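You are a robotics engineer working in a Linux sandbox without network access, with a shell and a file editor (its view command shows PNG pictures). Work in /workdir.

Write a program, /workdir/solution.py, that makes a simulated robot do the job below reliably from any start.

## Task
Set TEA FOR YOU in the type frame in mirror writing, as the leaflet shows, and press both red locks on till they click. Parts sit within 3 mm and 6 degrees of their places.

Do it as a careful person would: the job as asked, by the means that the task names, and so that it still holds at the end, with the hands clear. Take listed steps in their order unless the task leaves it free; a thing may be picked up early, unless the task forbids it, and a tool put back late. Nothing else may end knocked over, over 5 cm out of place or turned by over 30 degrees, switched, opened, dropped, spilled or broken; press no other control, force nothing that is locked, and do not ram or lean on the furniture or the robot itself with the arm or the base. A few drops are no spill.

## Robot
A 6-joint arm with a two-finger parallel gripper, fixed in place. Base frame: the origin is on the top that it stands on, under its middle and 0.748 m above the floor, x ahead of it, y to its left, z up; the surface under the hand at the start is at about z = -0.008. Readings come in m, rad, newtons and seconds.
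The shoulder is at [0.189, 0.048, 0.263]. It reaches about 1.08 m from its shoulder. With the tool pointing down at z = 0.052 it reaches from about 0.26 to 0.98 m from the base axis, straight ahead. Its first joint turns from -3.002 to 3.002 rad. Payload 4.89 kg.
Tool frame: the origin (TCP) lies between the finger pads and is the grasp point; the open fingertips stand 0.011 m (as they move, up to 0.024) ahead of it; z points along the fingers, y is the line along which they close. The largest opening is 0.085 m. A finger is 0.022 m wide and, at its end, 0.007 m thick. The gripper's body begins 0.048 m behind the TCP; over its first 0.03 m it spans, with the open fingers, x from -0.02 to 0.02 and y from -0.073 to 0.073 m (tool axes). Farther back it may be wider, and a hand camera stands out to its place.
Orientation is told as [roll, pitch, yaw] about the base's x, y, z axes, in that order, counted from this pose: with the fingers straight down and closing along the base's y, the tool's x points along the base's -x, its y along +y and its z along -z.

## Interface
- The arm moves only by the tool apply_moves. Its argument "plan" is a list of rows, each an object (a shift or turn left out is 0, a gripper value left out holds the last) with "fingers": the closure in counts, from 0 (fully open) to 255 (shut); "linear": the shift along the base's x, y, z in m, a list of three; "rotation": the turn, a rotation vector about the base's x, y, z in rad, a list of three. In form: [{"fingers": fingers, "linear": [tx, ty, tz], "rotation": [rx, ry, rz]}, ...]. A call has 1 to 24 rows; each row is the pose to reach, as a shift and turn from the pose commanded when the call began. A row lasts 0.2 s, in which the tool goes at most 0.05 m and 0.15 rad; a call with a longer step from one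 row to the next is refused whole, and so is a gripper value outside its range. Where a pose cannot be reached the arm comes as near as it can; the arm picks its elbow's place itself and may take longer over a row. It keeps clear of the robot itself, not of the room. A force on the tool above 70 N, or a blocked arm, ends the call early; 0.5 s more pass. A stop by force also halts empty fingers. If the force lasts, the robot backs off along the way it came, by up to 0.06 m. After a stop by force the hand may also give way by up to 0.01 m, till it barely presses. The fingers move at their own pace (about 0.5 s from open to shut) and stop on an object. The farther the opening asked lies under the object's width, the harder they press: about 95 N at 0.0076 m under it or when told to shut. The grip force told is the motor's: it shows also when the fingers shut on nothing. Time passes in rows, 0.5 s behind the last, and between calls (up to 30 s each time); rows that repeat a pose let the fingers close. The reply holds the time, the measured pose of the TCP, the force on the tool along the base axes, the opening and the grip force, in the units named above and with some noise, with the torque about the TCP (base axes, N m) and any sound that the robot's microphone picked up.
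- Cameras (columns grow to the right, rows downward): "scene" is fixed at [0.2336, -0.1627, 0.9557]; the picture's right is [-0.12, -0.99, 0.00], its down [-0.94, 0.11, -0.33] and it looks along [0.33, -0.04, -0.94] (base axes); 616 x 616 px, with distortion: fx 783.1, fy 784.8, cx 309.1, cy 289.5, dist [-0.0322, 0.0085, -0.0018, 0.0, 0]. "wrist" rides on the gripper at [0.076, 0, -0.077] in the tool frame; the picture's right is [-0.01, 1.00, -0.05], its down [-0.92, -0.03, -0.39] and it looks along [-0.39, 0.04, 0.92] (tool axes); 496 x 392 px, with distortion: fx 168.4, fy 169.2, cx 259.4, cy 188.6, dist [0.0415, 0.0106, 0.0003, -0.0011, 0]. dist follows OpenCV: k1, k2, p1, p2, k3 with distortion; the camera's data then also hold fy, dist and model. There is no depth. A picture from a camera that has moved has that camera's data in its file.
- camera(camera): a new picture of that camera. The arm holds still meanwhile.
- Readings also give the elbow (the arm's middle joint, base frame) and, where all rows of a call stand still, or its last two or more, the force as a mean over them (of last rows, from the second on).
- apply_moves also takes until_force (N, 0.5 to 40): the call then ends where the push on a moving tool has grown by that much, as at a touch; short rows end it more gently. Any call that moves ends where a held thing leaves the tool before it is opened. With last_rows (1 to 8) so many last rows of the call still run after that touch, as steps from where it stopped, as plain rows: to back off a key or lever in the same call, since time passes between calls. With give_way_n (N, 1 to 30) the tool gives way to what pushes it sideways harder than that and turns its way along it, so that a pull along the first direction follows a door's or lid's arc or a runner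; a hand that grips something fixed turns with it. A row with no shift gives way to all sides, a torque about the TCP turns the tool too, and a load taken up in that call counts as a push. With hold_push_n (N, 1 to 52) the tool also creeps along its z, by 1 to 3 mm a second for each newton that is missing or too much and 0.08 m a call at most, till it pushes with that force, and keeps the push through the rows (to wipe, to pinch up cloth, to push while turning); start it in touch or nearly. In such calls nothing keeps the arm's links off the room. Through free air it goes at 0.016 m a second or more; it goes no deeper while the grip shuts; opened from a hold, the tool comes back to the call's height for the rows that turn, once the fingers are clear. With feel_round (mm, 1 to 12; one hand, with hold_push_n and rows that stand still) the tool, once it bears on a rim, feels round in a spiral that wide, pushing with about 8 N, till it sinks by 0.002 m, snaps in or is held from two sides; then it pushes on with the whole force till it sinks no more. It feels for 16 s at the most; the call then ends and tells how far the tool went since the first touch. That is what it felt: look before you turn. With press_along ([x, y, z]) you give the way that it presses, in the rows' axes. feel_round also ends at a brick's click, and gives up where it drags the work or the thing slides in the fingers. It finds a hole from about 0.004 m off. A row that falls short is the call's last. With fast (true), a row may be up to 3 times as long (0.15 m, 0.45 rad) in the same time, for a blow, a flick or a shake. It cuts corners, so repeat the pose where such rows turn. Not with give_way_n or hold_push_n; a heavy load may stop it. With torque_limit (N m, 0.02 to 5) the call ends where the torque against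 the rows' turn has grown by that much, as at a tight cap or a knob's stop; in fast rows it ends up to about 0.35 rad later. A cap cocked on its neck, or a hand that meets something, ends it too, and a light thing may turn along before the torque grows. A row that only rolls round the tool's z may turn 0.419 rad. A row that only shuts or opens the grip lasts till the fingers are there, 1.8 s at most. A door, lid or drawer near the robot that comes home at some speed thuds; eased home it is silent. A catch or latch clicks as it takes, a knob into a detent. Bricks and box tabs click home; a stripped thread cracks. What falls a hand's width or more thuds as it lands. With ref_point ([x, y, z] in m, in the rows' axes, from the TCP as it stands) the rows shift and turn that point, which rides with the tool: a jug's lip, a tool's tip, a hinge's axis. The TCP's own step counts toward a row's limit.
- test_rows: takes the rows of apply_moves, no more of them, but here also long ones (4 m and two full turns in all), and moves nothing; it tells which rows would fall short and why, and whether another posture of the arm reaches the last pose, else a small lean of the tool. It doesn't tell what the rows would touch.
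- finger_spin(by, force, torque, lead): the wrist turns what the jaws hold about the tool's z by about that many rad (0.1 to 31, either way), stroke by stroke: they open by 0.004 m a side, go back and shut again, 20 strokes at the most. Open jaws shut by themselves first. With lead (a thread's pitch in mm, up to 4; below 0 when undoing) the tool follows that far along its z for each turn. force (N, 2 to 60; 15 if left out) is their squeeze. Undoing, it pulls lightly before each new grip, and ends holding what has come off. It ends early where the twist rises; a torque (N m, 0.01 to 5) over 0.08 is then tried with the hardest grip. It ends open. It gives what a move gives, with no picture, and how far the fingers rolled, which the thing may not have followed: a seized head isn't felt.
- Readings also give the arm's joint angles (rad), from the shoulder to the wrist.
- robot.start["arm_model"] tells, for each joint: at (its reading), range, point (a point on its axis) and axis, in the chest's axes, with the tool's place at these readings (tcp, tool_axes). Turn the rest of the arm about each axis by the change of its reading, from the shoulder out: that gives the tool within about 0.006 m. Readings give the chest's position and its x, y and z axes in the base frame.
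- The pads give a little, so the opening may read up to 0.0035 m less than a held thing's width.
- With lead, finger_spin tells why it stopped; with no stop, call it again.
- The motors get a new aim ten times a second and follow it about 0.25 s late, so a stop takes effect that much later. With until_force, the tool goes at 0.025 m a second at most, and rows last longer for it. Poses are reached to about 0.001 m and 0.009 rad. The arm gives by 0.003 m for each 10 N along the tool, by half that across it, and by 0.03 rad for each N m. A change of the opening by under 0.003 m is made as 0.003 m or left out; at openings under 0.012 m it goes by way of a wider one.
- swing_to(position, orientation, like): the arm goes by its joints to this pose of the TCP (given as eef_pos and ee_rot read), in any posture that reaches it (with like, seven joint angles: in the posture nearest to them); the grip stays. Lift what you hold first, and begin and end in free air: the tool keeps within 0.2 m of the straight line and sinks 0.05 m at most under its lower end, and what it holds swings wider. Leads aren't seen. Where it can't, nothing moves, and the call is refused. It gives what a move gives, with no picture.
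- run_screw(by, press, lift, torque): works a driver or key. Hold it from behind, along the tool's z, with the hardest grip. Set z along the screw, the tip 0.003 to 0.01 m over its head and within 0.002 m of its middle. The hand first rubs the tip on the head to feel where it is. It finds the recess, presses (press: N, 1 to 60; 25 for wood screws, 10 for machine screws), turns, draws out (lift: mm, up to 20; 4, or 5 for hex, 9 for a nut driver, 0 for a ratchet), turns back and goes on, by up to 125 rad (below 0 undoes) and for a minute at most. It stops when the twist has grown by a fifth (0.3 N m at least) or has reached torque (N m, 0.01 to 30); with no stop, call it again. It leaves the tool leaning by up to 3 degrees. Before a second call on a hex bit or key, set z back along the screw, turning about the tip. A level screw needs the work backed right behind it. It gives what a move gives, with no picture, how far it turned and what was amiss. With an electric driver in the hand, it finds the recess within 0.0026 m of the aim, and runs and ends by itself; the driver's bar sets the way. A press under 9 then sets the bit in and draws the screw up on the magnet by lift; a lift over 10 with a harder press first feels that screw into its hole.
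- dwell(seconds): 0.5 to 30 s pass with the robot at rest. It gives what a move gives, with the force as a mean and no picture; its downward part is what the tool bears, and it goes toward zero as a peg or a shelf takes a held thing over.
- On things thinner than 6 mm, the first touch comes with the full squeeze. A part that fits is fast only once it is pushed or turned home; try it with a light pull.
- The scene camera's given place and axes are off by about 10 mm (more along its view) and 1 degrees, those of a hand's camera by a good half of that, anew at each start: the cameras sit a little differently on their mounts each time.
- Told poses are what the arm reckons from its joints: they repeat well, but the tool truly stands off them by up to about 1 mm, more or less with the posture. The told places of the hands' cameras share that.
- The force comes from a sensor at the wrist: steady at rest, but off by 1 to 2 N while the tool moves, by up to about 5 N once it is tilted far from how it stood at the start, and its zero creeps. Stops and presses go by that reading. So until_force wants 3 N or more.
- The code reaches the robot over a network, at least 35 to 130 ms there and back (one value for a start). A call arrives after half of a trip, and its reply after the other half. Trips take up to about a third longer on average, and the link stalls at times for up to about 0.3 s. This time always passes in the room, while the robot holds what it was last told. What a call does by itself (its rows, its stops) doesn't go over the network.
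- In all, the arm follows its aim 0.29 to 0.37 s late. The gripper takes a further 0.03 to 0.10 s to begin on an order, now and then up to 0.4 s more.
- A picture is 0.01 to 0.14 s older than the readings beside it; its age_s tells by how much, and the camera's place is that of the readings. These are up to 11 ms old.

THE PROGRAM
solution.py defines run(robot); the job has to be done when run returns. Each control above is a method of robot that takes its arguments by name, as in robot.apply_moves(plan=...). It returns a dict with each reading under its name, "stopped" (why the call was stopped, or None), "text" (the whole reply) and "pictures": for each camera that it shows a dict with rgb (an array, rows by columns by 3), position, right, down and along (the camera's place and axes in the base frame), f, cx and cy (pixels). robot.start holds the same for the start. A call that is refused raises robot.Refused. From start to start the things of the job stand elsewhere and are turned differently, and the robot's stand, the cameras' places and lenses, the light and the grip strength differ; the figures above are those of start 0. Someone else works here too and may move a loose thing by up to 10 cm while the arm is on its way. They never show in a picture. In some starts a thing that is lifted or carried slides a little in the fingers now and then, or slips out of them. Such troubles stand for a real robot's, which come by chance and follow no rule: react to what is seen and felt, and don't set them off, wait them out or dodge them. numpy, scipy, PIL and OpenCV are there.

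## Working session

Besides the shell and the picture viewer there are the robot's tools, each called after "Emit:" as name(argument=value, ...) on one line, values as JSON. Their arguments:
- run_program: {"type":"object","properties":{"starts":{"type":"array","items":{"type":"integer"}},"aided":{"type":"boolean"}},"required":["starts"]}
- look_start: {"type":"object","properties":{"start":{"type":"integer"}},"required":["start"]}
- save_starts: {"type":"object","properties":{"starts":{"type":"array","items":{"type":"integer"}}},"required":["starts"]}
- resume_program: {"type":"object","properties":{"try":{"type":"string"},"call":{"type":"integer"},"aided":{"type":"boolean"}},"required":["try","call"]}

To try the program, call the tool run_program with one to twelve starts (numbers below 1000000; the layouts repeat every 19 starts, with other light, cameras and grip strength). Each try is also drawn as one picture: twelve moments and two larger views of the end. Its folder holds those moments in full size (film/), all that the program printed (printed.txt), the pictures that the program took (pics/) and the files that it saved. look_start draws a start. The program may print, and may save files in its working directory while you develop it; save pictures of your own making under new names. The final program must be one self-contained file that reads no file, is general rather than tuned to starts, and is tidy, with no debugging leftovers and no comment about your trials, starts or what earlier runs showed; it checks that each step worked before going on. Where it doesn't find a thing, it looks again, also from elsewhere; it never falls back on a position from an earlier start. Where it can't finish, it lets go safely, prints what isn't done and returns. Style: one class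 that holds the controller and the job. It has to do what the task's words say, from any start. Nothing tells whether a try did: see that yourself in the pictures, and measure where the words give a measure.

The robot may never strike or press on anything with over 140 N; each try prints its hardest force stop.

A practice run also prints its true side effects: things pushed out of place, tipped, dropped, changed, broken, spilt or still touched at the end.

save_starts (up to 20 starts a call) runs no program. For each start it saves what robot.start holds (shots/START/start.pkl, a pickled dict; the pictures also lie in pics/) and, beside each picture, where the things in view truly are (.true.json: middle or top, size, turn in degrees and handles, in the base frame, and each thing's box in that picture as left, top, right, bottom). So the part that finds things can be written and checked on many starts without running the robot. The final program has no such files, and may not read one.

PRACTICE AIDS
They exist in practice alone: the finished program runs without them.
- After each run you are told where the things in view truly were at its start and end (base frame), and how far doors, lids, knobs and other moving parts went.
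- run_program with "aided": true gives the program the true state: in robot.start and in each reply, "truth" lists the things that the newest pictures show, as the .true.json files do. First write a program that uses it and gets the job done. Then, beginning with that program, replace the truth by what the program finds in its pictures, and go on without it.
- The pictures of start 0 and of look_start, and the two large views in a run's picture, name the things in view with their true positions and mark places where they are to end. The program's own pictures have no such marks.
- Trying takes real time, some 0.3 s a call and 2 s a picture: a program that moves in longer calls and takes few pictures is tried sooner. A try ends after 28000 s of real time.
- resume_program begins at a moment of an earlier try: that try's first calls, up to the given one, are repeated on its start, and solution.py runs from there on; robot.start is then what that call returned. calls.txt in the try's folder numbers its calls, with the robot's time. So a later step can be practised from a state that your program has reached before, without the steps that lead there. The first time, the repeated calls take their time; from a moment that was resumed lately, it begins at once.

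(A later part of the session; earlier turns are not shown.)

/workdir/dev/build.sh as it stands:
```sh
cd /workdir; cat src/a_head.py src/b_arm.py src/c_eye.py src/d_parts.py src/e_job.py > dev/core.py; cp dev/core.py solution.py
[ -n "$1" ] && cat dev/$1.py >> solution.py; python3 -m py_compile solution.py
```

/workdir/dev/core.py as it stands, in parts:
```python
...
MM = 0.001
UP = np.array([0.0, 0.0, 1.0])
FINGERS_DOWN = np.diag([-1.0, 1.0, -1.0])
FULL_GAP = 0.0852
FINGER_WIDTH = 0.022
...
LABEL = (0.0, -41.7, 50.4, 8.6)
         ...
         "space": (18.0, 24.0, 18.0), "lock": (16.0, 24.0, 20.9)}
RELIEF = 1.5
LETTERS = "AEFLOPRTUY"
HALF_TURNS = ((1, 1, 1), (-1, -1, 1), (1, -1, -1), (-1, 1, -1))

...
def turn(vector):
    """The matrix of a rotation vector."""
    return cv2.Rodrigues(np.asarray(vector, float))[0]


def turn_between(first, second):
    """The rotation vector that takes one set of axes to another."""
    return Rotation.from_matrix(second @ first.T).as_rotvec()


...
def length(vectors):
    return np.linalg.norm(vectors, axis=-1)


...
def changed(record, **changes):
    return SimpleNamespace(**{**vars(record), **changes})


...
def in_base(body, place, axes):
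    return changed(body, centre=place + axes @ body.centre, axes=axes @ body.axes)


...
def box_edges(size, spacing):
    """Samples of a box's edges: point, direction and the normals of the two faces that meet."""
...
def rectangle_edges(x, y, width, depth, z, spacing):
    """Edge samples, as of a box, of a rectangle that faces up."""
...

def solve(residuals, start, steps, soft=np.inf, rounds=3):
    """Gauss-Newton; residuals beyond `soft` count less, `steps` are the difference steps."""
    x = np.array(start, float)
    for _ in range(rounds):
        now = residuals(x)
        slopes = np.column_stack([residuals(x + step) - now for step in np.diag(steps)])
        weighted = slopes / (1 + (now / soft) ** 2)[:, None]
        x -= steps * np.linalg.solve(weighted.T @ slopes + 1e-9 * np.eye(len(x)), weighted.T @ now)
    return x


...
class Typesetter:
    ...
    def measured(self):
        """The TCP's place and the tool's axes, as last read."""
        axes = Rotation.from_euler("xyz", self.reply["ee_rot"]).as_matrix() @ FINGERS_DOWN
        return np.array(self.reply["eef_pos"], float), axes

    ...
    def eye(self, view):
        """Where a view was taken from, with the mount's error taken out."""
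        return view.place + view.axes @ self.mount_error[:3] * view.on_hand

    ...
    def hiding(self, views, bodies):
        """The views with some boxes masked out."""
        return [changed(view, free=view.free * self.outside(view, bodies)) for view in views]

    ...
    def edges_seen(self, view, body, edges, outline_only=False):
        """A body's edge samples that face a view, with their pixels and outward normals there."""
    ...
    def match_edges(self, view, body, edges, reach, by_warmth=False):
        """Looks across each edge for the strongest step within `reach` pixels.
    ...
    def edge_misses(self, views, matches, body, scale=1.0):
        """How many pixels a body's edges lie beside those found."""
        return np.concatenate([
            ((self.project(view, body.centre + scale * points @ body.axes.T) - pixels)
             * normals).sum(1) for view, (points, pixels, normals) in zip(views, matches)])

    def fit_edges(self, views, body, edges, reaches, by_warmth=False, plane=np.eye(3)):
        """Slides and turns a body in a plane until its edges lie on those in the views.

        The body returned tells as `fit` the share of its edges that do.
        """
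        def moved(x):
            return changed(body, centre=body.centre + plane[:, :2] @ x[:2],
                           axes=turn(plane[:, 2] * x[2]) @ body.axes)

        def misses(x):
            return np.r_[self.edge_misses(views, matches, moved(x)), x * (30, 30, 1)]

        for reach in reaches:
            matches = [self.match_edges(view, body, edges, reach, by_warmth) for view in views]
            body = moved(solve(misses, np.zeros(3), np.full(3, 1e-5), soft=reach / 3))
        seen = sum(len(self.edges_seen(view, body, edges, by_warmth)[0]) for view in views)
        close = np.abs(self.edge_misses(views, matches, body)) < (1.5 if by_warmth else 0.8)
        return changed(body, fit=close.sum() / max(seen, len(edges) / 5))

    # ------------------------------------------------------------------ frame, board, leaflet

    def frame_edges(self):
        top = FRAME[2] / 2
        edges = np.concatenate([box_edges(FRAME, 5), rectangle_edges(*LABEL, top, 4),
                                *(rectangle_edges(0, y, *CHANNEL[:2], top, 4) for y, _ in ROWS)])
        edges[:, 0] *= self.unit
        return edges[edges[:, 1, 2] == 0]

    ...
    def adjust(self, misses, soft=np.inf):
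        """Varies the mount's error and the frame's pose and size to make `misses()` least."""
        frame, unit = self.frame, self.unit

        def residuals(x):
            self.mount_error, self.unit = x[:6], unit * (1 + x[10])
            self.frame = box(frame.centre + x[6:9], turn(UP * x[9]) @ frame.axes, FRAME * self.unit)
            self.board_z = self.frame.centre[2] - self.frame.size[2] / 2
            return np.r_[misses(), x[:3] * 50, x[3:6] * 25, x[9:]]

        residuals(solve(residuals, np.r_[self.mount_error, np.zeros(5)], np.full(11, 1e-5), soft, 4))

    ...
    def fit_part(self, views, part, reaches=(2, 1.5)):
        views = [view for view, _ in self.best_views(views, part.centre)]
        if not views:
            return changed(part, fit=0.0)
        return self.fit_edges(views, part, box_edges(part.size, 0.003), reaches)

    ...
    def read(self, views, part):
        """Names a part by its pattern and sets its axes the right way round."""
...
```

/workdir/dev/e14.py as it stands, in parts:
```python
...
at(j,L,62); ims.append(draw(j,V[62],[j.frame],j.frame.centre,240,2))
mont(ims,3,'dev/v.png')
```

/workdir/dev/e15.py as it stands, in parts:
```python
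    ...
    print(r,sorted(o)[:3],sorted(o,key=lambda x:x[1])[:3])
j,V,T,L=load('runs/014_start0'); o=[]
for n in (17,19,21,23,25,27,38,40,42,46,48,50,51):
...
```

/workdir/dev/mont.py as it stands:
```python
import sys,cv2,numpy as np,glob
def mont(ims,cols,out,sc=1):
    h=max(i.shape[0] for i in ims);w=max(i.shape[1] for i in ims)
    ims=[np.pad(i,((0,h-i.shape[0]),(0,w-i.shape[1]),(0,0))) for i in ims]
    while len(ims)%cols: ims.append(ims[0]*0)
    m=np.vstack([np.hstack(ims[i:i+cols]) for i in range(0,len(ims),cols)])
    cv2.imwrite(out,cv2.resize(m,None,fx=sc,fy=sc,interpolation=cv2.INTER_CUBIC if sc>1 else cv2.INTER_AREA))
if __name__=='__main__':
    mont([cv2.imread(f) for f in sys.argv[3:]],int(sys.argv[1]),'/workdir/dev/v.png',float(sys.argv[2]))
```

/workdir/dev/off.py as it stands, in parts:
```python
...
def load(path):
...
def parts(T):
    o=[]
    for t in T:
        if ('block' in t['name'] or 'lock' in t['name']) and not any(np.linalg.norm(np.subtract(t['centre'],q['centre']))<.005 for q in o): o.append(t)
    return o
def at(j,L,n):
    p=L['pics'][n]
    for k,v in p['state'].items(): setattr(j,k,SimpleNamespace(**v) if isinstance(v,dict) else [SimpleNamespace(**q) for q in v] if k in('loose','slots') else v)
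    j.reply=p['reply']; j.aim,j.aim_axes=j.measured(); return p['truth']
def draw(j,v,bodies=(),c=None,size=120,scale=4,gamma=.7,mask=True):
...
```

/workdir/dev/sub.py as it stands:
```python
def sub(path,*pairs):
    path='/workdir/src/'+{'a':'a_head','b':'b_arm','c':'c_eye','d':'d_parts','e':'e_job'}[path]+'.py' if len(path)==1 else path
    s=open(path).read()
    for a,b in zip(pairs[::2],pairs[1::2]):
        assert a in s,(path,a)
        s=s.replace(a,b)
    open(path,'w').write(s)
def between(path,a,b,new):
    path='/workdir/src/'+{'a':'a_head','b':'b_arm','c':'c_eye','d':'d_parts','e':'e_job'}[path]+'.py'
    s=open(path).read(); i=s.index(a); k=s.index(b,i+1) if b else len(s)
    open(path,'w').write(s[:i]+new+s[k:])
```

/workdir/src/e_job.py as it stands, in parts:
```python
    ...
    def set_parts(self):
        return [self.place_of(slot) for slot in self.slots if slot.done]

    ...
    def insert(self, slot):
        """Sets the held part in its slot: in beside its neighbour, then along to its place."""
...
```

```bash
cd /workdir; cat > dev/fails.py <<'E'
import sys,re
for r in sys.argv[1:]:
    print('#####',r)
    blocks=open(r+'/trace.txt').read().split('== ')
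    seen=set()
    for i,b in enumerate(blocks):
        if 'advance -> False' in b or 'Traceback' in b or 'heard thud' in b or '!!' in b or i==0:
            out=[];
            for l in b.split('\n'):
                if out and out[-1].startswith(l) and l: out[-1]+='+'
                elif l: out.append(l[:210])
            print('\n'.join(out))
E
python3 dev/fails.py runs/015_start2 runs/015_start25; python3 dev/fails.py runs/015_start12 | head -12;  python3 dev/fails.py runs/015_start34 | head -30
```

```text
##### runs/015_start2
   travel -> False+
  STOCK pic 16 leaf:2.8 O:2.8 A:2.8 leaf:2.8 P:2.8 O:2.7 F:2.7 E:2.7 L:2.6 R:2.6 Y:2.5 T:2.5 lock~:1.8 lock~:1.8 space:1.7 ?letter~:1.4
t140.7 call 119 advance <E>
   choose -> [E [  75.1 -508.4   18.9] yaw-37 up[0.0, 0.0, 1.0] f0.82 m0.95 s2.70]
     confirm pic 21 -> fit 0.98 moved [0.2 0.1 0. ] TRUE letter e block off(part axes) [ 1.  -0.1  1.1] dyaw -0 tilt 0
     frame pic 22 True fit 0.96 moved [-1.1  0.2] 0.1 true off [ 0.9 -0. ]
     inhand [-0.9  0.  -0.6] rot 0.1 fit 0.71 TRUE letter e block off(part axes) [ 0.1  0.3 -1.6] dyaw 0 tilt 0
     lower False [0.5 2.4 2.1]
   insert -> False
   advance -> False
   travel -> False
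     frame pic 32 True fit 0.85 moved [-1.2  1.9] -0.7 true off [0.5 0.7]
  STOCK pic 32 leaf:2.9 Y:2.9 O:2.8 O:2.8 F:2.8 P:2.8 E:2.7 L:2.6 R:2.6 T:2.6 lock~:1.9 lock~:1.8 space:1.7 ?letter~:1.4
t389.3 call 320 advance <U>
   choose -> [U [  26.6 -663.9   18.9] yaw2 up[0.0, 0.0, 1.0] f0.80 m0.91 s1.36]
      STOP 391.5 {} chest axes: [[1.0, 0.0, 0.0], [0.0, 1.0, 0.0], [0.0, 0.0, 1.0]] | heard None F [2.3, -0.9, 1.0] gap 0.0395
   travel -> False
   pick -> False
   advance -> False
   travel -> False
     frame pic 54 True fit 0.86 moved [ 0.3 -0.4] -0.0 true off [0.3 0.7]
  STOCK pic 54 O:2.9 O:2.8 P:2.7 Y:2.7 U:2.7 R:2.7 F:2.7 L:2.7 lock~:1.9 lock~:1.8 space:1.7
t508.9 call 409 advance <Y>
   choose -> [Y [ 288.3 -546.    18.9] yaw-187 up[-0.0, -0.0, 1.0] f0.84 m0.96 s2.73]
     confirm pic 59 -> fit 0.94 moved [-0.  -0.1  0. ] TRUE letter y block off(part axes) [-0.7 -0.2  1.1] dyaw 0 tilt 0
      STOP 520.9 {} stopped in row 6: the held thing left the tool; the commanded pose is now the measured one | heard None F [1.2, 0.0, 0.9] gap 0.0144
   travel -> False
   insert -> False
   advance -> False
   travel -> False
     frame pic 69 True fit 0.84 moved [ 0.2 -0.2] 0.2 true off [0.5 1. ]
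  STOCK pic 69 Y:2.9 O:2.9 P:2.8 F:2.8 R:2.7 L:2.6 lock~:1.8 lock~:1.8 space:1.6
##### runs/015_start25
   travel -> False
  STOCK pic 16 leaf:2.9 leaf:2.8 Y:2.8 P:2.8 O:2.8 T:2.8 E:2.7 F:2.7 L:2.7 U:2.7 A:2.7 O:2.6 lock~:1.9 lock~:1.8 space:1.7 ?letter~:1.4
t490.7 call 414 advance <lock>
   choose -> [lock [ 375.5 -246.7   15.6] yaw-167 up[0.0, 0.0, 1.0] f0.98 m0.68 s1.85]
     confirm pic 47 -> fit 1.00 moved [ 1.  -0.1  0. ] TRUE red lock off(part axes) [ 0.6  0.7 -0.6] dyaw -1 tilt 0
     frame pic 48 True fit 1.00 moved [0. 0.] 0.0 true off [ 0.2 -0.4]
     inhand [-0.  0. -0.] rot 1.1 fit 0.78 TRUE red lock off(part axes) [-0.3  0.1 -0. ] dyaw -0 tilt 0
     push 20 [0.7 0.1 1. ] [-2.3, 4.4, 20.6] None
     push 35 [ 1.   0.2 -0.2] [-1.6, 5.9, 34.2] None
      STOP 516.8 {'hold_push_n': 52} stopped in row 3: the force on the tool passed its limit at 98 N (the readings are from after the stop); the c | heard None F [0.9, -1.2, 2.5] gap 0.0229
     push 52 [ 1.5  0.2 -2. ] [0.9, -1.2, 2.5] stopped in row 3: the force on the tool passed its limit at 98 N (the readings are from after the stop); the commanded pose is now the measured one
   insert -> False
   advance -> False
     frame pic 58 True fit 0.83 moved [0.1 0. ] 0.0 true off [ 0.1 -0.4]
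  STOCK pic 58 P:2.8 L:2.7 lock~:1.8 lock~:1.7
t610.2 call 524 advance <lock>
   choose -> [lock [ 375.5 -246.7   15.6] yaw-33 up[0.0, -0.0, 1.0] f0.98 m0.93 s1.83]
     confirm pic 62 -> fit 1.00 moved [ 1.5 -1.1  0. ] TRUE red lock off(part axes) [ 0.9  0.3 -0.6] dyaw -0 tilt 0
     frame pic 63 True fit 0.99 moved [-0.2 -0.1] -0.1 true off [ 0.3 -0.4]
     inhand [0.4 0.  0.3] rot 0.3 fit 0.92 TRUE red lock off(part axes) [1.  0.2 0.3] dyaw -0 tilt 0
      STOP 636.8 {'hold_push_n': 20, 'feel_round': 2} stopped in row 6: it sank and bears again, or is held from two sides; the commanded pose is now the measured o | heard None F [0.4, -0.3, 1.7] gap 0.0229
     push 20 [0.9 2.5 1. ] [0.4, -0.3, 1.7] stopped in row 6: it sank and bears again, or is held from two sides; the commanded pose is now the measured one
     push 35 [1.6 2.7 0.1] [-4.2, 8.2, 34.3] None
      STOP 639.7 {'hold_push_n': 52} stopped in row 3: the force on the tool passed its limit at 78 N (the readings are from after the stop); the c | heard None F [-0.7, 0.8, 1.8] gap 0.0229
     push 52 [ 1.3  2.2 -2.5] [-0.7, 0.8, 1.8] stopped in row 3: the force on the tool passed its limit at 78 N (the readings are from after the stop); the commanded pose is now the measured one
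   insert -> False
   advance -> False
     frame pic 73 True fit 0.87 moved [1.1 1.3] 0.6 true off [-0.4  0.3]
  STOCK pic 73 P:2.8 L:2.7 lock~:1.8 lock~:1.6
t683.1 call 593 advance <lock>
   travel -> False++
   inspect -> [lock [ 270.9 -566.2   15.6] yaw-65 up[0.0, 0.0, -1.0] f0.89 m0.00 s1.84]
   choose -> [lock [ 270.9 -566.2   15.6] yaw-65 up[0.0, 0.0, -1.0] f0.89 m0.00 s1.84]
   plan_move tests 3 ('pick', '[ 262.4 -548.3   32.3 -244.5   49.8]', 'put', '[ 263.8 -551.1   33.2  -64.4  -40.1]')
     confirm pic 79 -> fit 0.98 moved [-0.2 -0.3  0. ] TRUE red lock off(part axes) [0.3 0.5 0.6] dyaw -0 tilt 0
Traceback (most recent call last):
  File "solution.py", line 1231, in run
    try: j.run()
         ~~~~~^^
  File "solution.py", line 1161, in run
    raise RuntimeError(f"{slot.name} could not be set")
RuntimeError: lock could not be set
##### runs/015_start12
   travel -> False
  STOCK pic 16 leaf:2.7 A:2.7 leaf:2.7 F:2.6 T:2.6 P:2.6 R:2.6 U:2.4 E:2.4 L:2.3 O:2.1 O:2.1 Y:1.9 lock~:1.7 space:1.6 lock~:1.6
t299.0 call 225 advance <Y>
   choose -> [Y [ 148.2 -227.3   20. ] yaw-5 up[-0.0, -0.0, 1.0] f0.54 m0.87 s1.92]
   plan_move tests 10 ('pick', '[ 147.7 -233.4   40.   -94.6   17.2]', 'put', '[ 491.5 -340.9   40.   -34.7   17.2]')
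     confirm pic 31 -> None TRUE letter y block off(part axes) [-0.2 -0.7  1. ] dyaw 5 tilt 0
   pick -> False
   advance -> False
   travel -> False+
     frame pic 41 True fit 0.73 moved [0.  0.5] 0.0 true off [0. 0.]
  STOCK pic 41 P:2.6 R:2.6 F:2.6 L:2.4 Y:2.3 O:2.2 lock~:1.8 lock~:1.7 space:1.7
##### runs/015_start34
   travel -> False
  STOCK pic 16 leaf:2.9 leaf:2.9 T:2.8 P:2.7 F:2.7 O:2.7 R:2.7 E:2.5 U:2.5 L:2.5 Y:2.3 lock~:1.9 lock~:1.8 space:1.8 ?letter~:1.5 ?letter~:1.4
t63.5 call 73 advance <leaf>
   choose -> [leaf [153.8 687.4  20.6] yaw-25 up[-0.0, -0.0, 1.0] f0.88 m0.96 s2.87]
     confirm pic 17 -> fit 1.00 moved [-0.1 -0.2  0. ] TRUE leaf block off(part axes) [0.6 0.5 1.4] dyaw 1 tilt 0
     frame pic 18 True fit 0.94 moved [ 0.1 -0.3] -0.1 true off [-1.   0.5]
     inhand [-0.7 -0.  -0.6] rot -0.1 fit 0.88 TRUE leaf block off(part axes) [-0.   0.4 -2.1] dyaw -0 tilt 0
     lower False [0.4 0.8 3.1]
   insert -> False
   advance -> False
     frame pic 28 True fit 0.84 moved [-1.3  0.5] -0.4 true off [-0.4  0.7]
  STOCK pic 28 leaf:2.9 leaf:2.8 O:2.8 T:2.8 R:2.7 P:2.7 F:2.6 L:2.6 U:2.6 E:2.6 Y:2.5 lock~:1.9 lock~:1.9 space:1.7 ?letter~:1.6 ?letter~:1.6
t359.2 call 276 advance <U>
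   choose -> [U [423.1 527.5   9. ] yaw-80 up[-0.0, -0.0, 1.0] f0.81 m0.97 s2.57]
     confirm pic 42 -> fit 0.92 moved [ 0.1 -0.7  0. ] TRUE letter u block off(part axes) [-1.2  0.   2. ] dyaw -1 tilt 0
      STOP 373.0 {} stopped in row 8: the held thing left the tool; the commanded pose is now the measured one | heard None F [0.0, -0.1, 1.0] gap 0.016
   travel -> False
   insert -> False
   advance -> False
     frame pic 52 True fit 0.85 moved [-0.3  0.1] 0.1 true off [-0.4  0.6]
  STOCK pic 52 O:2.8 R:2.7 P:2.7 F:2.7 L:2.7 Y:2.4 lock~:1.8 lock~:1.8 space:1.7 ?letter~:1.6 ?letter~:1.5
t404.5 call 328 advance <U>
   inspect -> [O [342.3 460.9   7.1] yaw-216 up[1.0, 0.0, -0.0] f0.77 m0.91 s1.55]
   travel -> False
   inspect -> [U [357.5 487.8  10. ] yaw49 up[0.0, 1.0, 0.0] f0.88 m0.93 s1.63]
   choose -> [U [357.5 487.8  10. ] yaw49 up[0.0, 1.0, 0.0] f0.88 m0.93 s1.63]
   plan_move tests 0 None
   advance -> False
     frame pic 65 True fit 0.86 moved [ 0.  -0.1] -0.0 true off [-0.4  0.7]
```

```bash
cd /workdir && grep -h "push\|heard snap" runs/015_start2/trace.txt | cut -c1-200; sed -n 322,326p runs/015_start2/calls.txt | cut -c1-400; grep -h inhand runs/015*/trace.txt | awk '{print}' | sed 's/TRUE.*axes)//' | cut -c12-70 | paste - - ; cat > dev/e16.py <<'E'
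from off import *
ims=[]
j,V,T,L=load('runs/015_start12'); at(j,L,31); p=[p for p in j.loose if p.name=='Y'][0]; q=j.fit_part([V[31]],p,(5,3,2,1.5)); ims.append(draw(j,V[31],[p,q],None,80,1.2)); print(q.fit)
for r,n in (('runs/015_start2',22),('runs/015_start34',18)):
    j,V,T,L=load(r); at(j,L,n); h=in_base(j.held,*j.measured()); ims.append(draw(j,V[n],[h,changed(h,centre=h.centre-UP*.003)],h.centre,80,5.875))
cv2.imwrite('dev/v.png',np.hstack(ims))
E
python3 dev/e16.py
```

```text
      STOP 733.9 {'hold_push_n': 20} heard: snap | heard snap F [0.1, 6.4, 20.3] gap 0.0232
     push 20 [ 0.4 -0.1 -0.1] [0.1, 6.4, 20.3] None
      STOP 826.6 {'hold_push_n': 20} heard: snap | heard snap F [0.7, 6.8, 20.9] gap 0.0232
     push 20 [ 0.5 -0.1 -0. ] [0.7, 6.8, 20.9] None
322 389.4 s test_rows
323 389.4 s test_rows
324 391.5 s apply_moves
325 391.5 s test_rows
326 394.8 s apply_moves
 [ 0.  0. -0.] rot -1.1 fit 0.55  [0.6 0.8 0.9] dyaw -0 til	 [ 0.7 -0.  -0.6] rot -4.7 fit 0.89  [0.9 0.1 1.4] dyaw -0 
 [-0.1 -0.   0.1] rot 0.6 fit 0.63  [-0.4  0.6  1.3] dyaw 0	 [-0.5  0.   0.4] rot 0.9 fit 0.66  [ 0.1 -0.   1. ] dyaw -
 [-0.6 -0.   0.5] rot 1.1 fit 0.68  [0.7 0.2 1.1] dyaw 0 ti	 [ 0.6  0.  -0.5] rot -4.4 fit 0.83  [0.2 0.2 1.4] dyaw -0 
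 [ 0.5 -0.  -0.4] rot -3.8 fit 0.91  [-0.1  0.7  1.3] dyaw 	 [-0.6 -0.  -0.4] rot 2.0 fit 0.54  [-0.2  0.5  1.4] dyaw -
 [ 0.1 -0.   0.1] rot 0.0 fit 0.73  [-0.1  0.4  0.9] dyaw 0	 [-0.9  0.  -0.6] rot 0.1 fit 0.71  [ 0.1  0.3 -1.6] dyaw 0
 [0.2 0.  0.2] rot 0.4 fit 0.76  [-0.2  0.4  1.6] dyaw 1 ti	 [-0. -0. -0.] rot 0.2 fit 0.77  [-0.1  0.3  1.4] dyaw 1 ti
 [-0.6 -0.  -0.5] rot 1.5 fit 0.79  [-0.2  0.6  0.9] dyaw 0	 [-0.3  0.  -0.2] rot -1.8 fit 0.76  [0.3 0.5 1.6] dyaw 1 t
 [-0.1  0.  -0.1] rot 0.7 fit 0.67  [-0.6  0.3  1.7] dyaw 0	 [0.1 0.  0.1] rot 0.5 fit 0.75  [0.1 0.4 1. ] dyaw -0 tilt
 [-0.3 -0.  -0.2] rot 0.1 fit 0.69  [-0.5  0.9 -0. ] dyaw 0	 [0.2 0.  0.1] rot 0.6 fit 0.73  [-0.3  0.2  1.4] dyaw 0 ti
 [0.2 0.  0.1] rot 0.7 fit 0.70  [0.3 0.8 1.6] dyaw -0 tilt	 [0.3 0.  0.2] rot 0.4 fit 0.80  [0.3 0.6 1.1] dyaw -0 tilt
 [0.4 0.  0.3] rot 2.1 fit 0.73  [0.8 0.7 0.2] dyaw -0 tilt	 [ 0.3 -0.   0.2] rot 2.5 fit 0.66  [ 0.7  0.8 -0. ] dyaw 0
 [-0.1 -0.  -0. ] rot 1.7 fit 0.77  [ 0.1 -0.2  0.4] dyaw 1	 [0.5 0.  0.3] rot -0.0 fit 0.75  [ 0.  -0.5  0.4] dyaw -0 
 [-0.8 -0.  -0.6] rot -0.1 fit 0.76  [-0.7  0.1 -1. ] dyaw 	 [0.4 0.  0.3] rot -1.1 fit 0.76  [0.3 0.5 1. ] dyaw -0 til
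 [-0.2 -0.  -0.2] rot 1.5 fit 0.80  [-0.6 -0.   1. ] dyaw -	 [-0.1  0.  -0. ] rot -3.0 fit 0.79  [-0.4 -0.   0.1] dyaw 
 [0.2 0.  0.1] rot -2.2 fit 0.74  [ 0.3 -0.   0.6] dyaw -0 	 [-0.2  0.   0.2] rot 0.9 fit 0.88  [-0.6  0.1  0.3] dyaw -
 [0. 0. 0.] rot -0.8 fit 0.63  [-0.1  0.2  0.4] dyaw -1 til	 [0.1 0.  0.1] rot 0.3 fit 0.75  [-0.  -0.3  0.3] dyaw -0 t
 [ 0.3 -0.   0.2] rot -0.4 fit 0.65  [0.3 0.4 0.4] dyaw -0 	 [0.3 0.  0.2] rot -0.3 fit 0.74  [-0.2  0.3 -0. ] dyaw -0 
 [-0.  0. -0.] rot 1.1 fit 0.78  [-0.3  0.1 -0. ] dyaw -0 t	 [0.4 0.  0.3] rot 0.3 fit 0.92  [1.  0.2 0.3] dyaw -0 tilt
 [-0.7 -0.  -0.6] rot -0.1 fit 0.88  [-0.   0.4 -2.1] dyaw 	 [ 0.2 -0.   0.2] rot 0.4 fit 0.74  [0.8 0.4 0.7] dyaw -0 t
 [0.4 0.  0.3] rot 0.0 fit 0.78  [0.  0.3 1.9] dyaw -0 tilt	 [0.7 0.  0.5] rot 0.0 fit 0.74  [ 0.1 -0.4  1. ] dyaw -0 t
 [ 0.3 -0.   0.2] rot 0.2 fit 0.76  [-0.7 -0.3  1. ] dyaw -	 [0.1 0.  0. ] rot 0.2 fit 0.78  [0.  0.4 2. ] dyaw -0 tilt
0.0
```

View /workdir/dev/v.png

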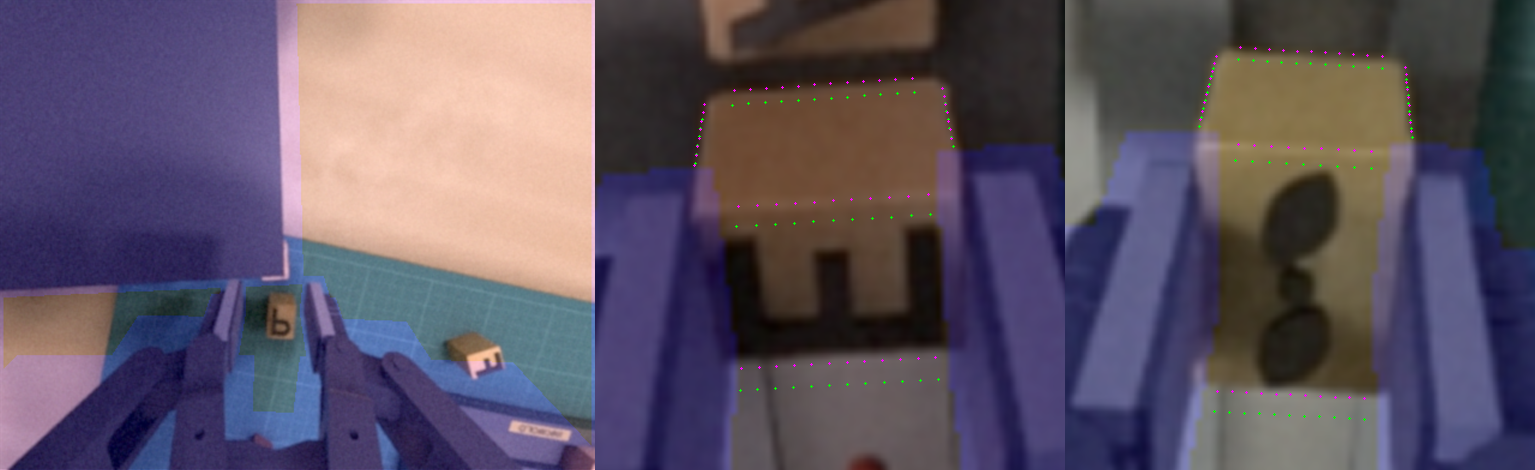

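```bash
cd /workdir && python3 - <<'E'
import sys; sys.path.insert(0,'/workdir/dev')
from sub import *
between('c','    def fit_edges','    # ------------------------------------------------------------------ frame','''    def fit_edges(self, views, body, edges, reaches, by_warmth=False, freedom=ON_THE_LEVEL):
        """Moves a body until its edges lie on those in the views.

        Each row of `freedom` is a shift and turn that it may make. The body returned tells as
        `fit` the share of its edges that were found.
        """
        def moved(x):
            return changed(body, centre=body.centre + x @ freedom[:, :3],
                           axes=turn(x @ freedom[:, 3:]) @ body.axes)

        def misses(x):
            return np.r_[self.edge_misses(views, matches, moved(x)),
                         x @ freedom * np.repeat([30, 1], 3)]

        for reach in reaches:
            matches = [self.match_edges(view, body, edges, reach, by_warmth) for view in views]
            body = moved(solve(misses, np.zeros(len(freedom)), soft=reach / 3))
        seen = sum(len(self.edges_seen(view, body, edges, by_warmth)[0]) for view in views)
        close = np.clip(2 - np.abs(self.edge_misses(views, matches, body)) / 0.55, 0, 1)
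        return changed(body, fit=close.sum() / max(seen, len(edges) / 8))

''')
sub('a','''def solve(residuals, start, steps, soft=np.inf, rounds=3):
    """Gauss-Newton; residuals beyond `soft` count less, `steps` are the difference steps."""
    x = np.array(start, float)
''','''def solve(residuals, start, soft=np.inf, rounds=3):
    """Least squares by Gauss-Newton; residuals beyond `soft` count less."""
    x, step = np.array(start, float), 1e-5
''','[residuals(x + step) - now for step in np.diag(steps)]','[residuals(x + step * one) - now for one in np.eye(len(x))]','x -= steps *','x -= step *',
'FULL_GAP = 0.0852','ON_THE_LEVEL = np.eye(6)[[0, 1, 5]]\nFULL_GAP = 0.0852','RELIEF = 1.5\n','RELIEF = 1.5\nROUNDING = 0.5\n')
sub('c','np.r_[self.mount_error, np.zeros(5)], np.full(11, 1e-5), soft, 4)','np.r_[self.mount_error, np.zeros(5)], soft, rounds=4)','rectangle_edges(*LABEL, top, 4)','rectangle_edges(*LABEL, top, 1.5)')
E
sh dev/build.sh
cat > dev/e17.py <<'E'
from off import *
res={}
for r in sorted(glob.glob('runs/015*'))+['runs/014_start0']:
    j,V,T,L=load(r); o=[]; fr=[]
    for n,p in enumerate(L['pics']):
        if not p['state'].get('held'): continue
        T=at(j,L,n); pl,ax=j.measured(); h=in_base(j.held,pl,ax); t=min(parts(T),key=lambda t:length(h.centre-t['centre'])); d=(t['centre']-h.centre-UP*.0007*(h.kind in('letter','leaf')))@ax*1e3
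        for rd in (0,.5,.8):
            fr_=np.array([np.r_[ax[:,2],0,0,0],np.r_[0,0,0,ax[:,1]]])
            F=[j.fit_edges([V[n]],changed(h,centre=h.centre+s*ax[:,2]),box_edges(h.size-rd*MM,.002),(1.5,1.5),freedom=fr_) for s in np.arange(-2,9,2)*MM]
            f=max(F,key=lambda f:f.fit); res.setdefault(rd,[]).append((d[2]-1.25*d[0],(f.centre-h.centre)@ax[:,2]*1e3,np.degrees(turn_between(h.axes,f.axes)@ax[:,1]),f.fit))
        vs=j.hiding([V[n]],[h]+j.set_parts()); e=j.frame_edges(); cross=e[e[:,1,1]!=0]; row=[]
        for dx in (0,.008,.02,-.008,-.02,.05):
            f=j.fit_edges(vs,changed(j.frame,centre=j.frame.centre+dx*j.frame.axes[:,0]),e,(2.5,1.5,1.5)); row.append((f.fit,j.fit_edges(vs,f,cross,(1.5,)).fit))
        row=np.array(row); fr.append(np.r_[row[0],row[1:].max(0)])
    fr=np.array(fr); print(r,'frame true min',fr[:,:2].min(0),'false max',fr[:,2:].max(0),np.sort(fr[:,1])[:5])
for rd,a in res.items():
    a=np.array(a); big=a[:,0]>1.8; print(rd,'still: slide',a[~big,1].mean().round(2),a[~big,1].std().round(2),a[~big,1].min().round(1),a[~big,1].max().round(1),'rot',a[:,2].mean().round(1),abs(a[:,2]).max().round(1),'fit',a[:,3].mean().round(2),a[:,3].min().round(2),'slid',a[big,:2].round(1).tolist())
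E
python3 dev/e17.py
```

```text
runs/015_start12 frame true min [0.801  0.5493] false max [0.8083 0.6698] [0.5493 0.6271 0.9149 0.96   0.9656]
runs/015_start2 frame true min [0.845  0.6975] false max [0.8977 0.7011] [0.6975 0.7559 0.8125 0.9441 0.9669]
runs/015_start25 frame true min [0.9033 0.9354] false max [0.9245 0.7448] [0.9354 0.9508 0.9572 0.9605 0.9707]
runs/015_start34 frame true min [0.9116 0.9827] false max [0.8445 0.6683] [0.9827 0.9956 0.9968 0.9982 0.9985]
runs/014_start0 frame true min [0.8662 0.9268] false max [0.9152 0.6373] [0.9268 0.9425 0.973  0.975  0.9803]
0 still: slide 0.46 1.49 -2.4 5.7 rot -1.1 3.9 fit 0.81 0.6 slid [[2.5, 3.5], [2.8, 1.6]]
0.5 still: slide 0.21 0.61 -0.8 2.7 rot 0.5 3.8 fit 0.92 0.62 slid [[2.5, 3.2], [2.8, 2.8]]
0.8 still: slide 0.16 0.58 -0.9 2.7 rot 1.2 4.0 fit 0.9 0.63 slid [[2.5, 3.2], [2.8, 3.0]]
```

```bash
cd /workdir && ls && wc -l src/* dev/*.py && cat src/a_head.py
```

```text
__pycache__
dev
pics
runs
shots
solution.py
src
start0
   257 src/a_head.py
   178 src/b_arm.py
   306 src/c_eye.py
   108 src/d_parts.py
   321 src/e_job.py
    37 dev/base.py
    21 dev/cam.py
  1170 dev/core.py
     6 dev/e1.py
    13 dev/e10.py
    11 dev/e11.py
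     7 dev/e12.py
    18 dev/e13.py
     8 dev/e14.py
    16 dev/e15.py
     6 dev/e16.py
    18 dev/e17.py
     8 dev/e2.py
     3 dev/e3.py
    12 dev/e4.py
    17 dev/e5.py
    16 dev/e6.py
     8 dev/e7.py
    18 dev/e8.py
    20 dev/e9.py
    51 dev/f.py
    12 dev/fails.py
    26 dev/g.py
    24 dev/harness0.py
    70 dev/harness1.py
     9 dev/m.py
     9 dev/mont.py
    41 dev/off.py
    11 dev/sub.py
    20 dev/t.py
    14 dev/t2.py
     6 dev/t3.py
  2896 total
"""Sets TEA FOR YOU in a type frame, in mirror writing, and presses both red locks on.

The wrist camera is calibrated on the frame and then surveys the table. Each part is looked at
from close by, stood up or moved into the open if need be, felt into its channel and checked there.
"""
from itertools import islice, product
from types import SimpleNamespace

import cv2
import numpy as np
from scipy import ndimage
from scipy.spatial.transform import Rotation

MM = 0.001
UP = np.array([0.0, 0.0, 1.0])
FINGERS_DOWN = np.diag([-1.0, 1.0, -1.0])
ON_THE_LEVEL = np.eye(6)[[0, 1, 5]]
FULL_GAP = 0.0852
FINGER_WIDTH = 0.022
TILTS = (0.0, 0.3, -0.3, 0.6, -0.5, 0.87, -0.7)
BASE_PLATE = ((0.03, -0.045, 0.078), np.eye(3), (0.255, 0.35, 0.036))

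# The kit in its own units (about a millimetre each); the true unit is measured on the frame.
# Axes: x along a row toward the pegs, y away from the label, z out of the printing face.
FRAME = np.array([178.0, 98.0, 16.0])
CHANNEL = np.array([145.0, 25.0, 8.0])
LABEL = (0.0, -41.7, 50.4, 8.6)
PEG_X = 64.0
SIZES = {"letter": (18.0, 24.0, 22.0), "leaf": (36.3, 24.0, 22.0),
         "space": (18.0, 24.0, 18.0), "lock": (16.0, 24.0, 20.9)}
RELIEF = 1.5
ROUNDING = 0.5
LETTERS = "AEFLOPRTUY"
HALF_TURNS = ((1, 1, 1), (-1, -1, 1), (1, -1, -1), (-1, 1, -1))

# The leaflet's rows: their y in the frame and their blocks from left to right.
ROWS = ((22.5, ("leaf", "A", "E", "T", "leaf")),
        (-22.5, ("U", "O", "Y", "space", "R", "O", "F")))

# The surroundings, in metres and radians.
BOARD_THICKNESS = 0.0116
LEAFLET_WIDTH, LEAFLET_LENGTH, LEAFLET_LEAN = 0.42, 0.297, 0.47


def turn(vector):
    """The matrix of a rotation vector."""
    return cv2.Rodrigues(np.asarray(vector, float))[0]


def turn_between(first, second):
    """The rotation vector that takes one set of axes to another."""
    return Rotation.from_matrix(second @ first.T).as_rotvec()


def wrap(angle):
    return (angle + np.pi) % (2 * np.pi) - np.pi


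def heading(vector):
    return np.arctan2(vector[1], vector[0])


def length(vectors):
    return np.linalg.norm(vectors, axis=-1)


def tool_axes(pose):
    """A pose is (x, y, z, yaw, tilt); a positive tilt about the closing line lifts the camera."""
    return turn(UP * pose[3]) @ turn([0.0, pose[4], 0.0]) @ FINGERS_DOWN


def shifted(pose, shift):
    return np.r_[pose[:3] + shift, pose[3:]]


def fingertip(gap):
    """How far the fingertips stand ahead of the TCP: the fingers swing on an arc."""
    return 0.0243 - 0.057 + np.sqrt(0.057 ** 2 - (gap / 2 - 0.0055) ** 2)


def box(centre, axes, size, **more):
    return SimpleNamespace(centre=np.array(centre, float), axes=axes, size=np.array(size, float),
                           **more)


def changed(record, **changes):
    return SimpleNamespace(**{**vars(record), **changes})


def in_tool(body, place, axes):
    """A body as it stands in the axes of the tool."""
    return changed(body, centre=(body.centre - place) @ axes, axes=axes.T @ body.axes)


def in_base(body, place, axes):
    return changed(body, centre=place + axes @ body.centre, axes=axes @ body.axes)


def extent(body):
    """A box's extents along the axes that it is told in."""
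    return np.abs(body.axes) @ body.size


def box_points(body, spacing=np.inf):
    """Points on the surface of a box; by default its corners."""
    counts = np.maximum(np.ceil(body.size / spacing), 1).astype(int) + 1
    grid = np.stack(np.meshgrid(*[np.linspace(-0.5, 0.5, n) for n in counts]), -1).reshape(-1, 3)
    return body.centre + (grid[np.abs(grid).max(1) > 0.499] * body.size) @ body.axes.T


def box_distance(body, points):
    """The distance of points from a box, negative inside."""
    beyond = np.abs((points - body.centre) @ body.axes) - body.size / 2
    return length(np.maximum(beyond, 0)) + np.minimum(beyond.max(-1), 0)


def overlap(body, other):
    """Whether two boxes reach more than 3 mm into each other."""
    inner = changed(body, size=body.size - 0.006)
    return box_distance(other, box_points(inner, 0.004)).min() < 0


def box_edges(size, spacing):
    """Samples of a box's edges: point, direction and the normals of the two faces that meet."""
    unit, samples = np.eye(3), []
    for along, one, other in product(range(3), (-1, 1), (-1, 1)):
        first, second = one * unit[along - 1], other * unit[along - 2]
        for share in np.linspace(-0.38, 0.38, max(3, round(size[along] / spacing))):
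            point = ((first + second) / 2 + share * unit[along]) * size
            samples.append((point, unit[along], first, second))
    return np.array(samples)


def rectangle_edges(x, y, width, depth, z, spacing):
    """Edge samples, as of a box, of a rectangle that faces up."""
    samples = box_edges(np.array([width, depth, 0.0]), spacing)
    samples = samples[samples[:, 2:, 2].max(1) > 0.5]
    samples[:, 0] += (x, y, z)
    samples[:, 2:] = UP
    return samples


def plane_grid(centre, axes, size, step):
    """A grid of points in a plane; columns follow the first of the axes, rows the second."""
    across, along = (np.arange(-round(s / 2 / step), round(s / 2 / step) + 1) * step
                     for s in size[:2])
    return centre + across[None, :, None] * axes[:, 0] + along[:, None, None] * axes[:, 1]


def sample(image, pixels):
    """An image's values at an array of pixel positions; zero outside."""
    rows = pixels.reshape(-1, pixels.shape[-2], 2).astype(np.float32)
    values = cv2.remap(image, rows, None, cv2.INTER_LINEAR)
    return values.reshape(pixels.shape[:-1] + image.shape[2:])


def solve(residuals, start, soft=np.inf, rounds=3):
    """Least squares by Gauss-Newton; residuals beyond `soft` count less."""
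    x, step = np.array(start, float), 1e-5
    for _ in range(rounds):
        now = residuals(x)
        slopes = np.column_stack([residuals(x + step * one) - now for one in np.eye(len(x))])
        weighted = slopes / (1 + (now / soft) ** 2)[:, None]
        x -= step * np.linalg.solve(weighted.T @ slopes + 1e-9 * np.eye(len(x)), weighted.T @ now)
    return x


def detail(image, weights):
    """An image less its smooth part, such as a shadow, as that shows where the weights are."""
    smooth = [ndimage.gaussian_filter(a, 7, mode="constant") for a in (image * weights, weights)]
    return np.float32(image - smooth[0] / (smooth[1] + 1e-6))


def draw_patterns():
    """The mirrored printing faces and the lock's socket: dark = 1, half a unit a pixel."""
    def bar(x0, x1, y0, y1):
        return [(x0, y0), (x1, y0), (x1, y1), (x0, y1)]

    def arc(x, y, rx, ry, first=0, last=360):
        angles = np.radians(np.linspace(first, last, 40))
        return list(zip(x + rx * np.cos(angles), y + ry * np.sin(angles)))

    def both_sides(half):
        return half + [(-x, y) for x, y in reversed(half)]

    def blade(x):
        angles = np.linspace(0, 2 * np.pi, 40)
        bulge = 3.9 * np.sign(np.sin(angles)) * np.abs(np.sin(angles)) ** 1.6
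        return np.c_[6.8 * np.cos(angles), bulge] @ turn(UP * 0.41)[:2, :2] + (x, 0)

    stem, head, foot = bar(3.3, 6.7, -9.5, 9.5), bar(-6, 6.7, 6.1, 9.5), bar(-6, 6.7, -9.5, -6.1)
    waist = bar(-4, 6.7, -1.7, 1.7)
    bowl = arc(-0.7, 3.7, 5.8, 5.8, 90, 270) + [(6.7, -2.1), (6.7, 9.5)]
    eye = arc(-0.7, 3.7, 2.45, 2.45, 90, 270) + [(3.3, 1.25), (3.3, 6.15)]
    inked_and_cut = {
        "A": ([both_sides([(1.4, 9.5), (7.2, -9.5), (4, -9.5), (2.7, -5.6)])],
              [[(0, 2.6), (1.55, -2.1), (-1.55, -2.1)]]),
        "E": ([stem, head, waist, foot], []),
        "F": ([stem, head, waist], []),
        "L": ([stem, foot], []),
        "O": ([arc(0, 0, 7, 9.55)], [arc(0, 0, 3.6, 6.2)]),
        "P": ([stem, bowl], [eye]),
        "R": ([stem, bowl, [(-6.8, -9.5), (-3.1, -9.5), (1.4, -1.5), (-2.3, -1.5)]], [eye]),
        "T": ([bar(-6.9, 6.9, 6.1, 9.5), bar(-1.7, 1.7, -9.5, 9.5)], []),
        "U": ([arc(0, -3.2, 6.8, 6.3, 180, 360) + [(6.8, 9.5), (-6.8, 9.5)]],
              [arc(0, -3.2, 3.4, 3, 180, 360) + [(3.4, 10), (-3.4, 10)]]),
        "Y": ([both_sides([(0, 3), (3.6, 9.5), (7.5, 9.5), (1.7, -0.7), (1.7, -9.5)])], []),
        "leaf": ([blade(-9.5), blade(9.5), arc(0, 0, 2.3, 2.3)], []),
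        "lock": ([arc(0, 0, 3, 3)], []),
    }
    patterns = {}
    for name, layers in inked_and_cut.items():
        shape = np.array({"leaf": [69, 33], "lock": [29, 21]}.get(name, [33, 43]))
        canvas = np.zeros(shape[::-1] * 8, np.float32)
        for value, outlines in zip((1.0, 0.0), layers):
            for outline in outlines:
                corners = np.round(np.array(outline) * 16 + shape * 4 - 0.5).astype(np.int32)
                cv2.fillPoly(canvas, [corners], value)
        small = cv2.resize(canvas, None, fx=1 / 8, fy=1 / 8, interpolation=cv2.INTER_AREA)
        pattern = detail(cv2.GaussianBlur(small, (0, 0), 1.1), np.ones_like(small))
        patterns[name] = pattern - pattern.mean()
    return patterns


def list_slots():
    """The places in the frame in the leaflet's order: the two rows, then the locks."""
    places = []
    for y, names in ROWS:
        left = -CHANNEL[0] / 2 + 0.8
        for name in names:
            kind = name if name in SIZES else "letter"
            places.append((name, kind, left + SIZES[kind][0] / 2, y))
            left += SIZES[kind][0]
    places += [("lock", "lock", PEG_X, y) for y, _ in ROWS]
    return [SimpleNamespace(name=name, kind=kind, x=x, y=y, done=False)
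            for name, kind, x, y in places]


class Typesetter:
    """The arm's controller, its sight and the job."""

    def __init__(self, robot):
        self.robot = robot
        self.reply = robot.start
        self.aim, self.aim_axes = self.measured()
        self.mount_error = np.zeros(6)
        wrist = robot.start["pictures"]["wrist"]
        self.camera_place = (np.array(wrist["position"]) - self.aim) @ self.aim_axes
        self.patterns = draw_patterns()
        self.unit = 0.96 * MM
        self.frame = self.board = self.leaflet = None
        self.board_z = 0.005
        self.loose = []
        self.slots = list_slots()
        self.held = None
        self.clicks = 0
```

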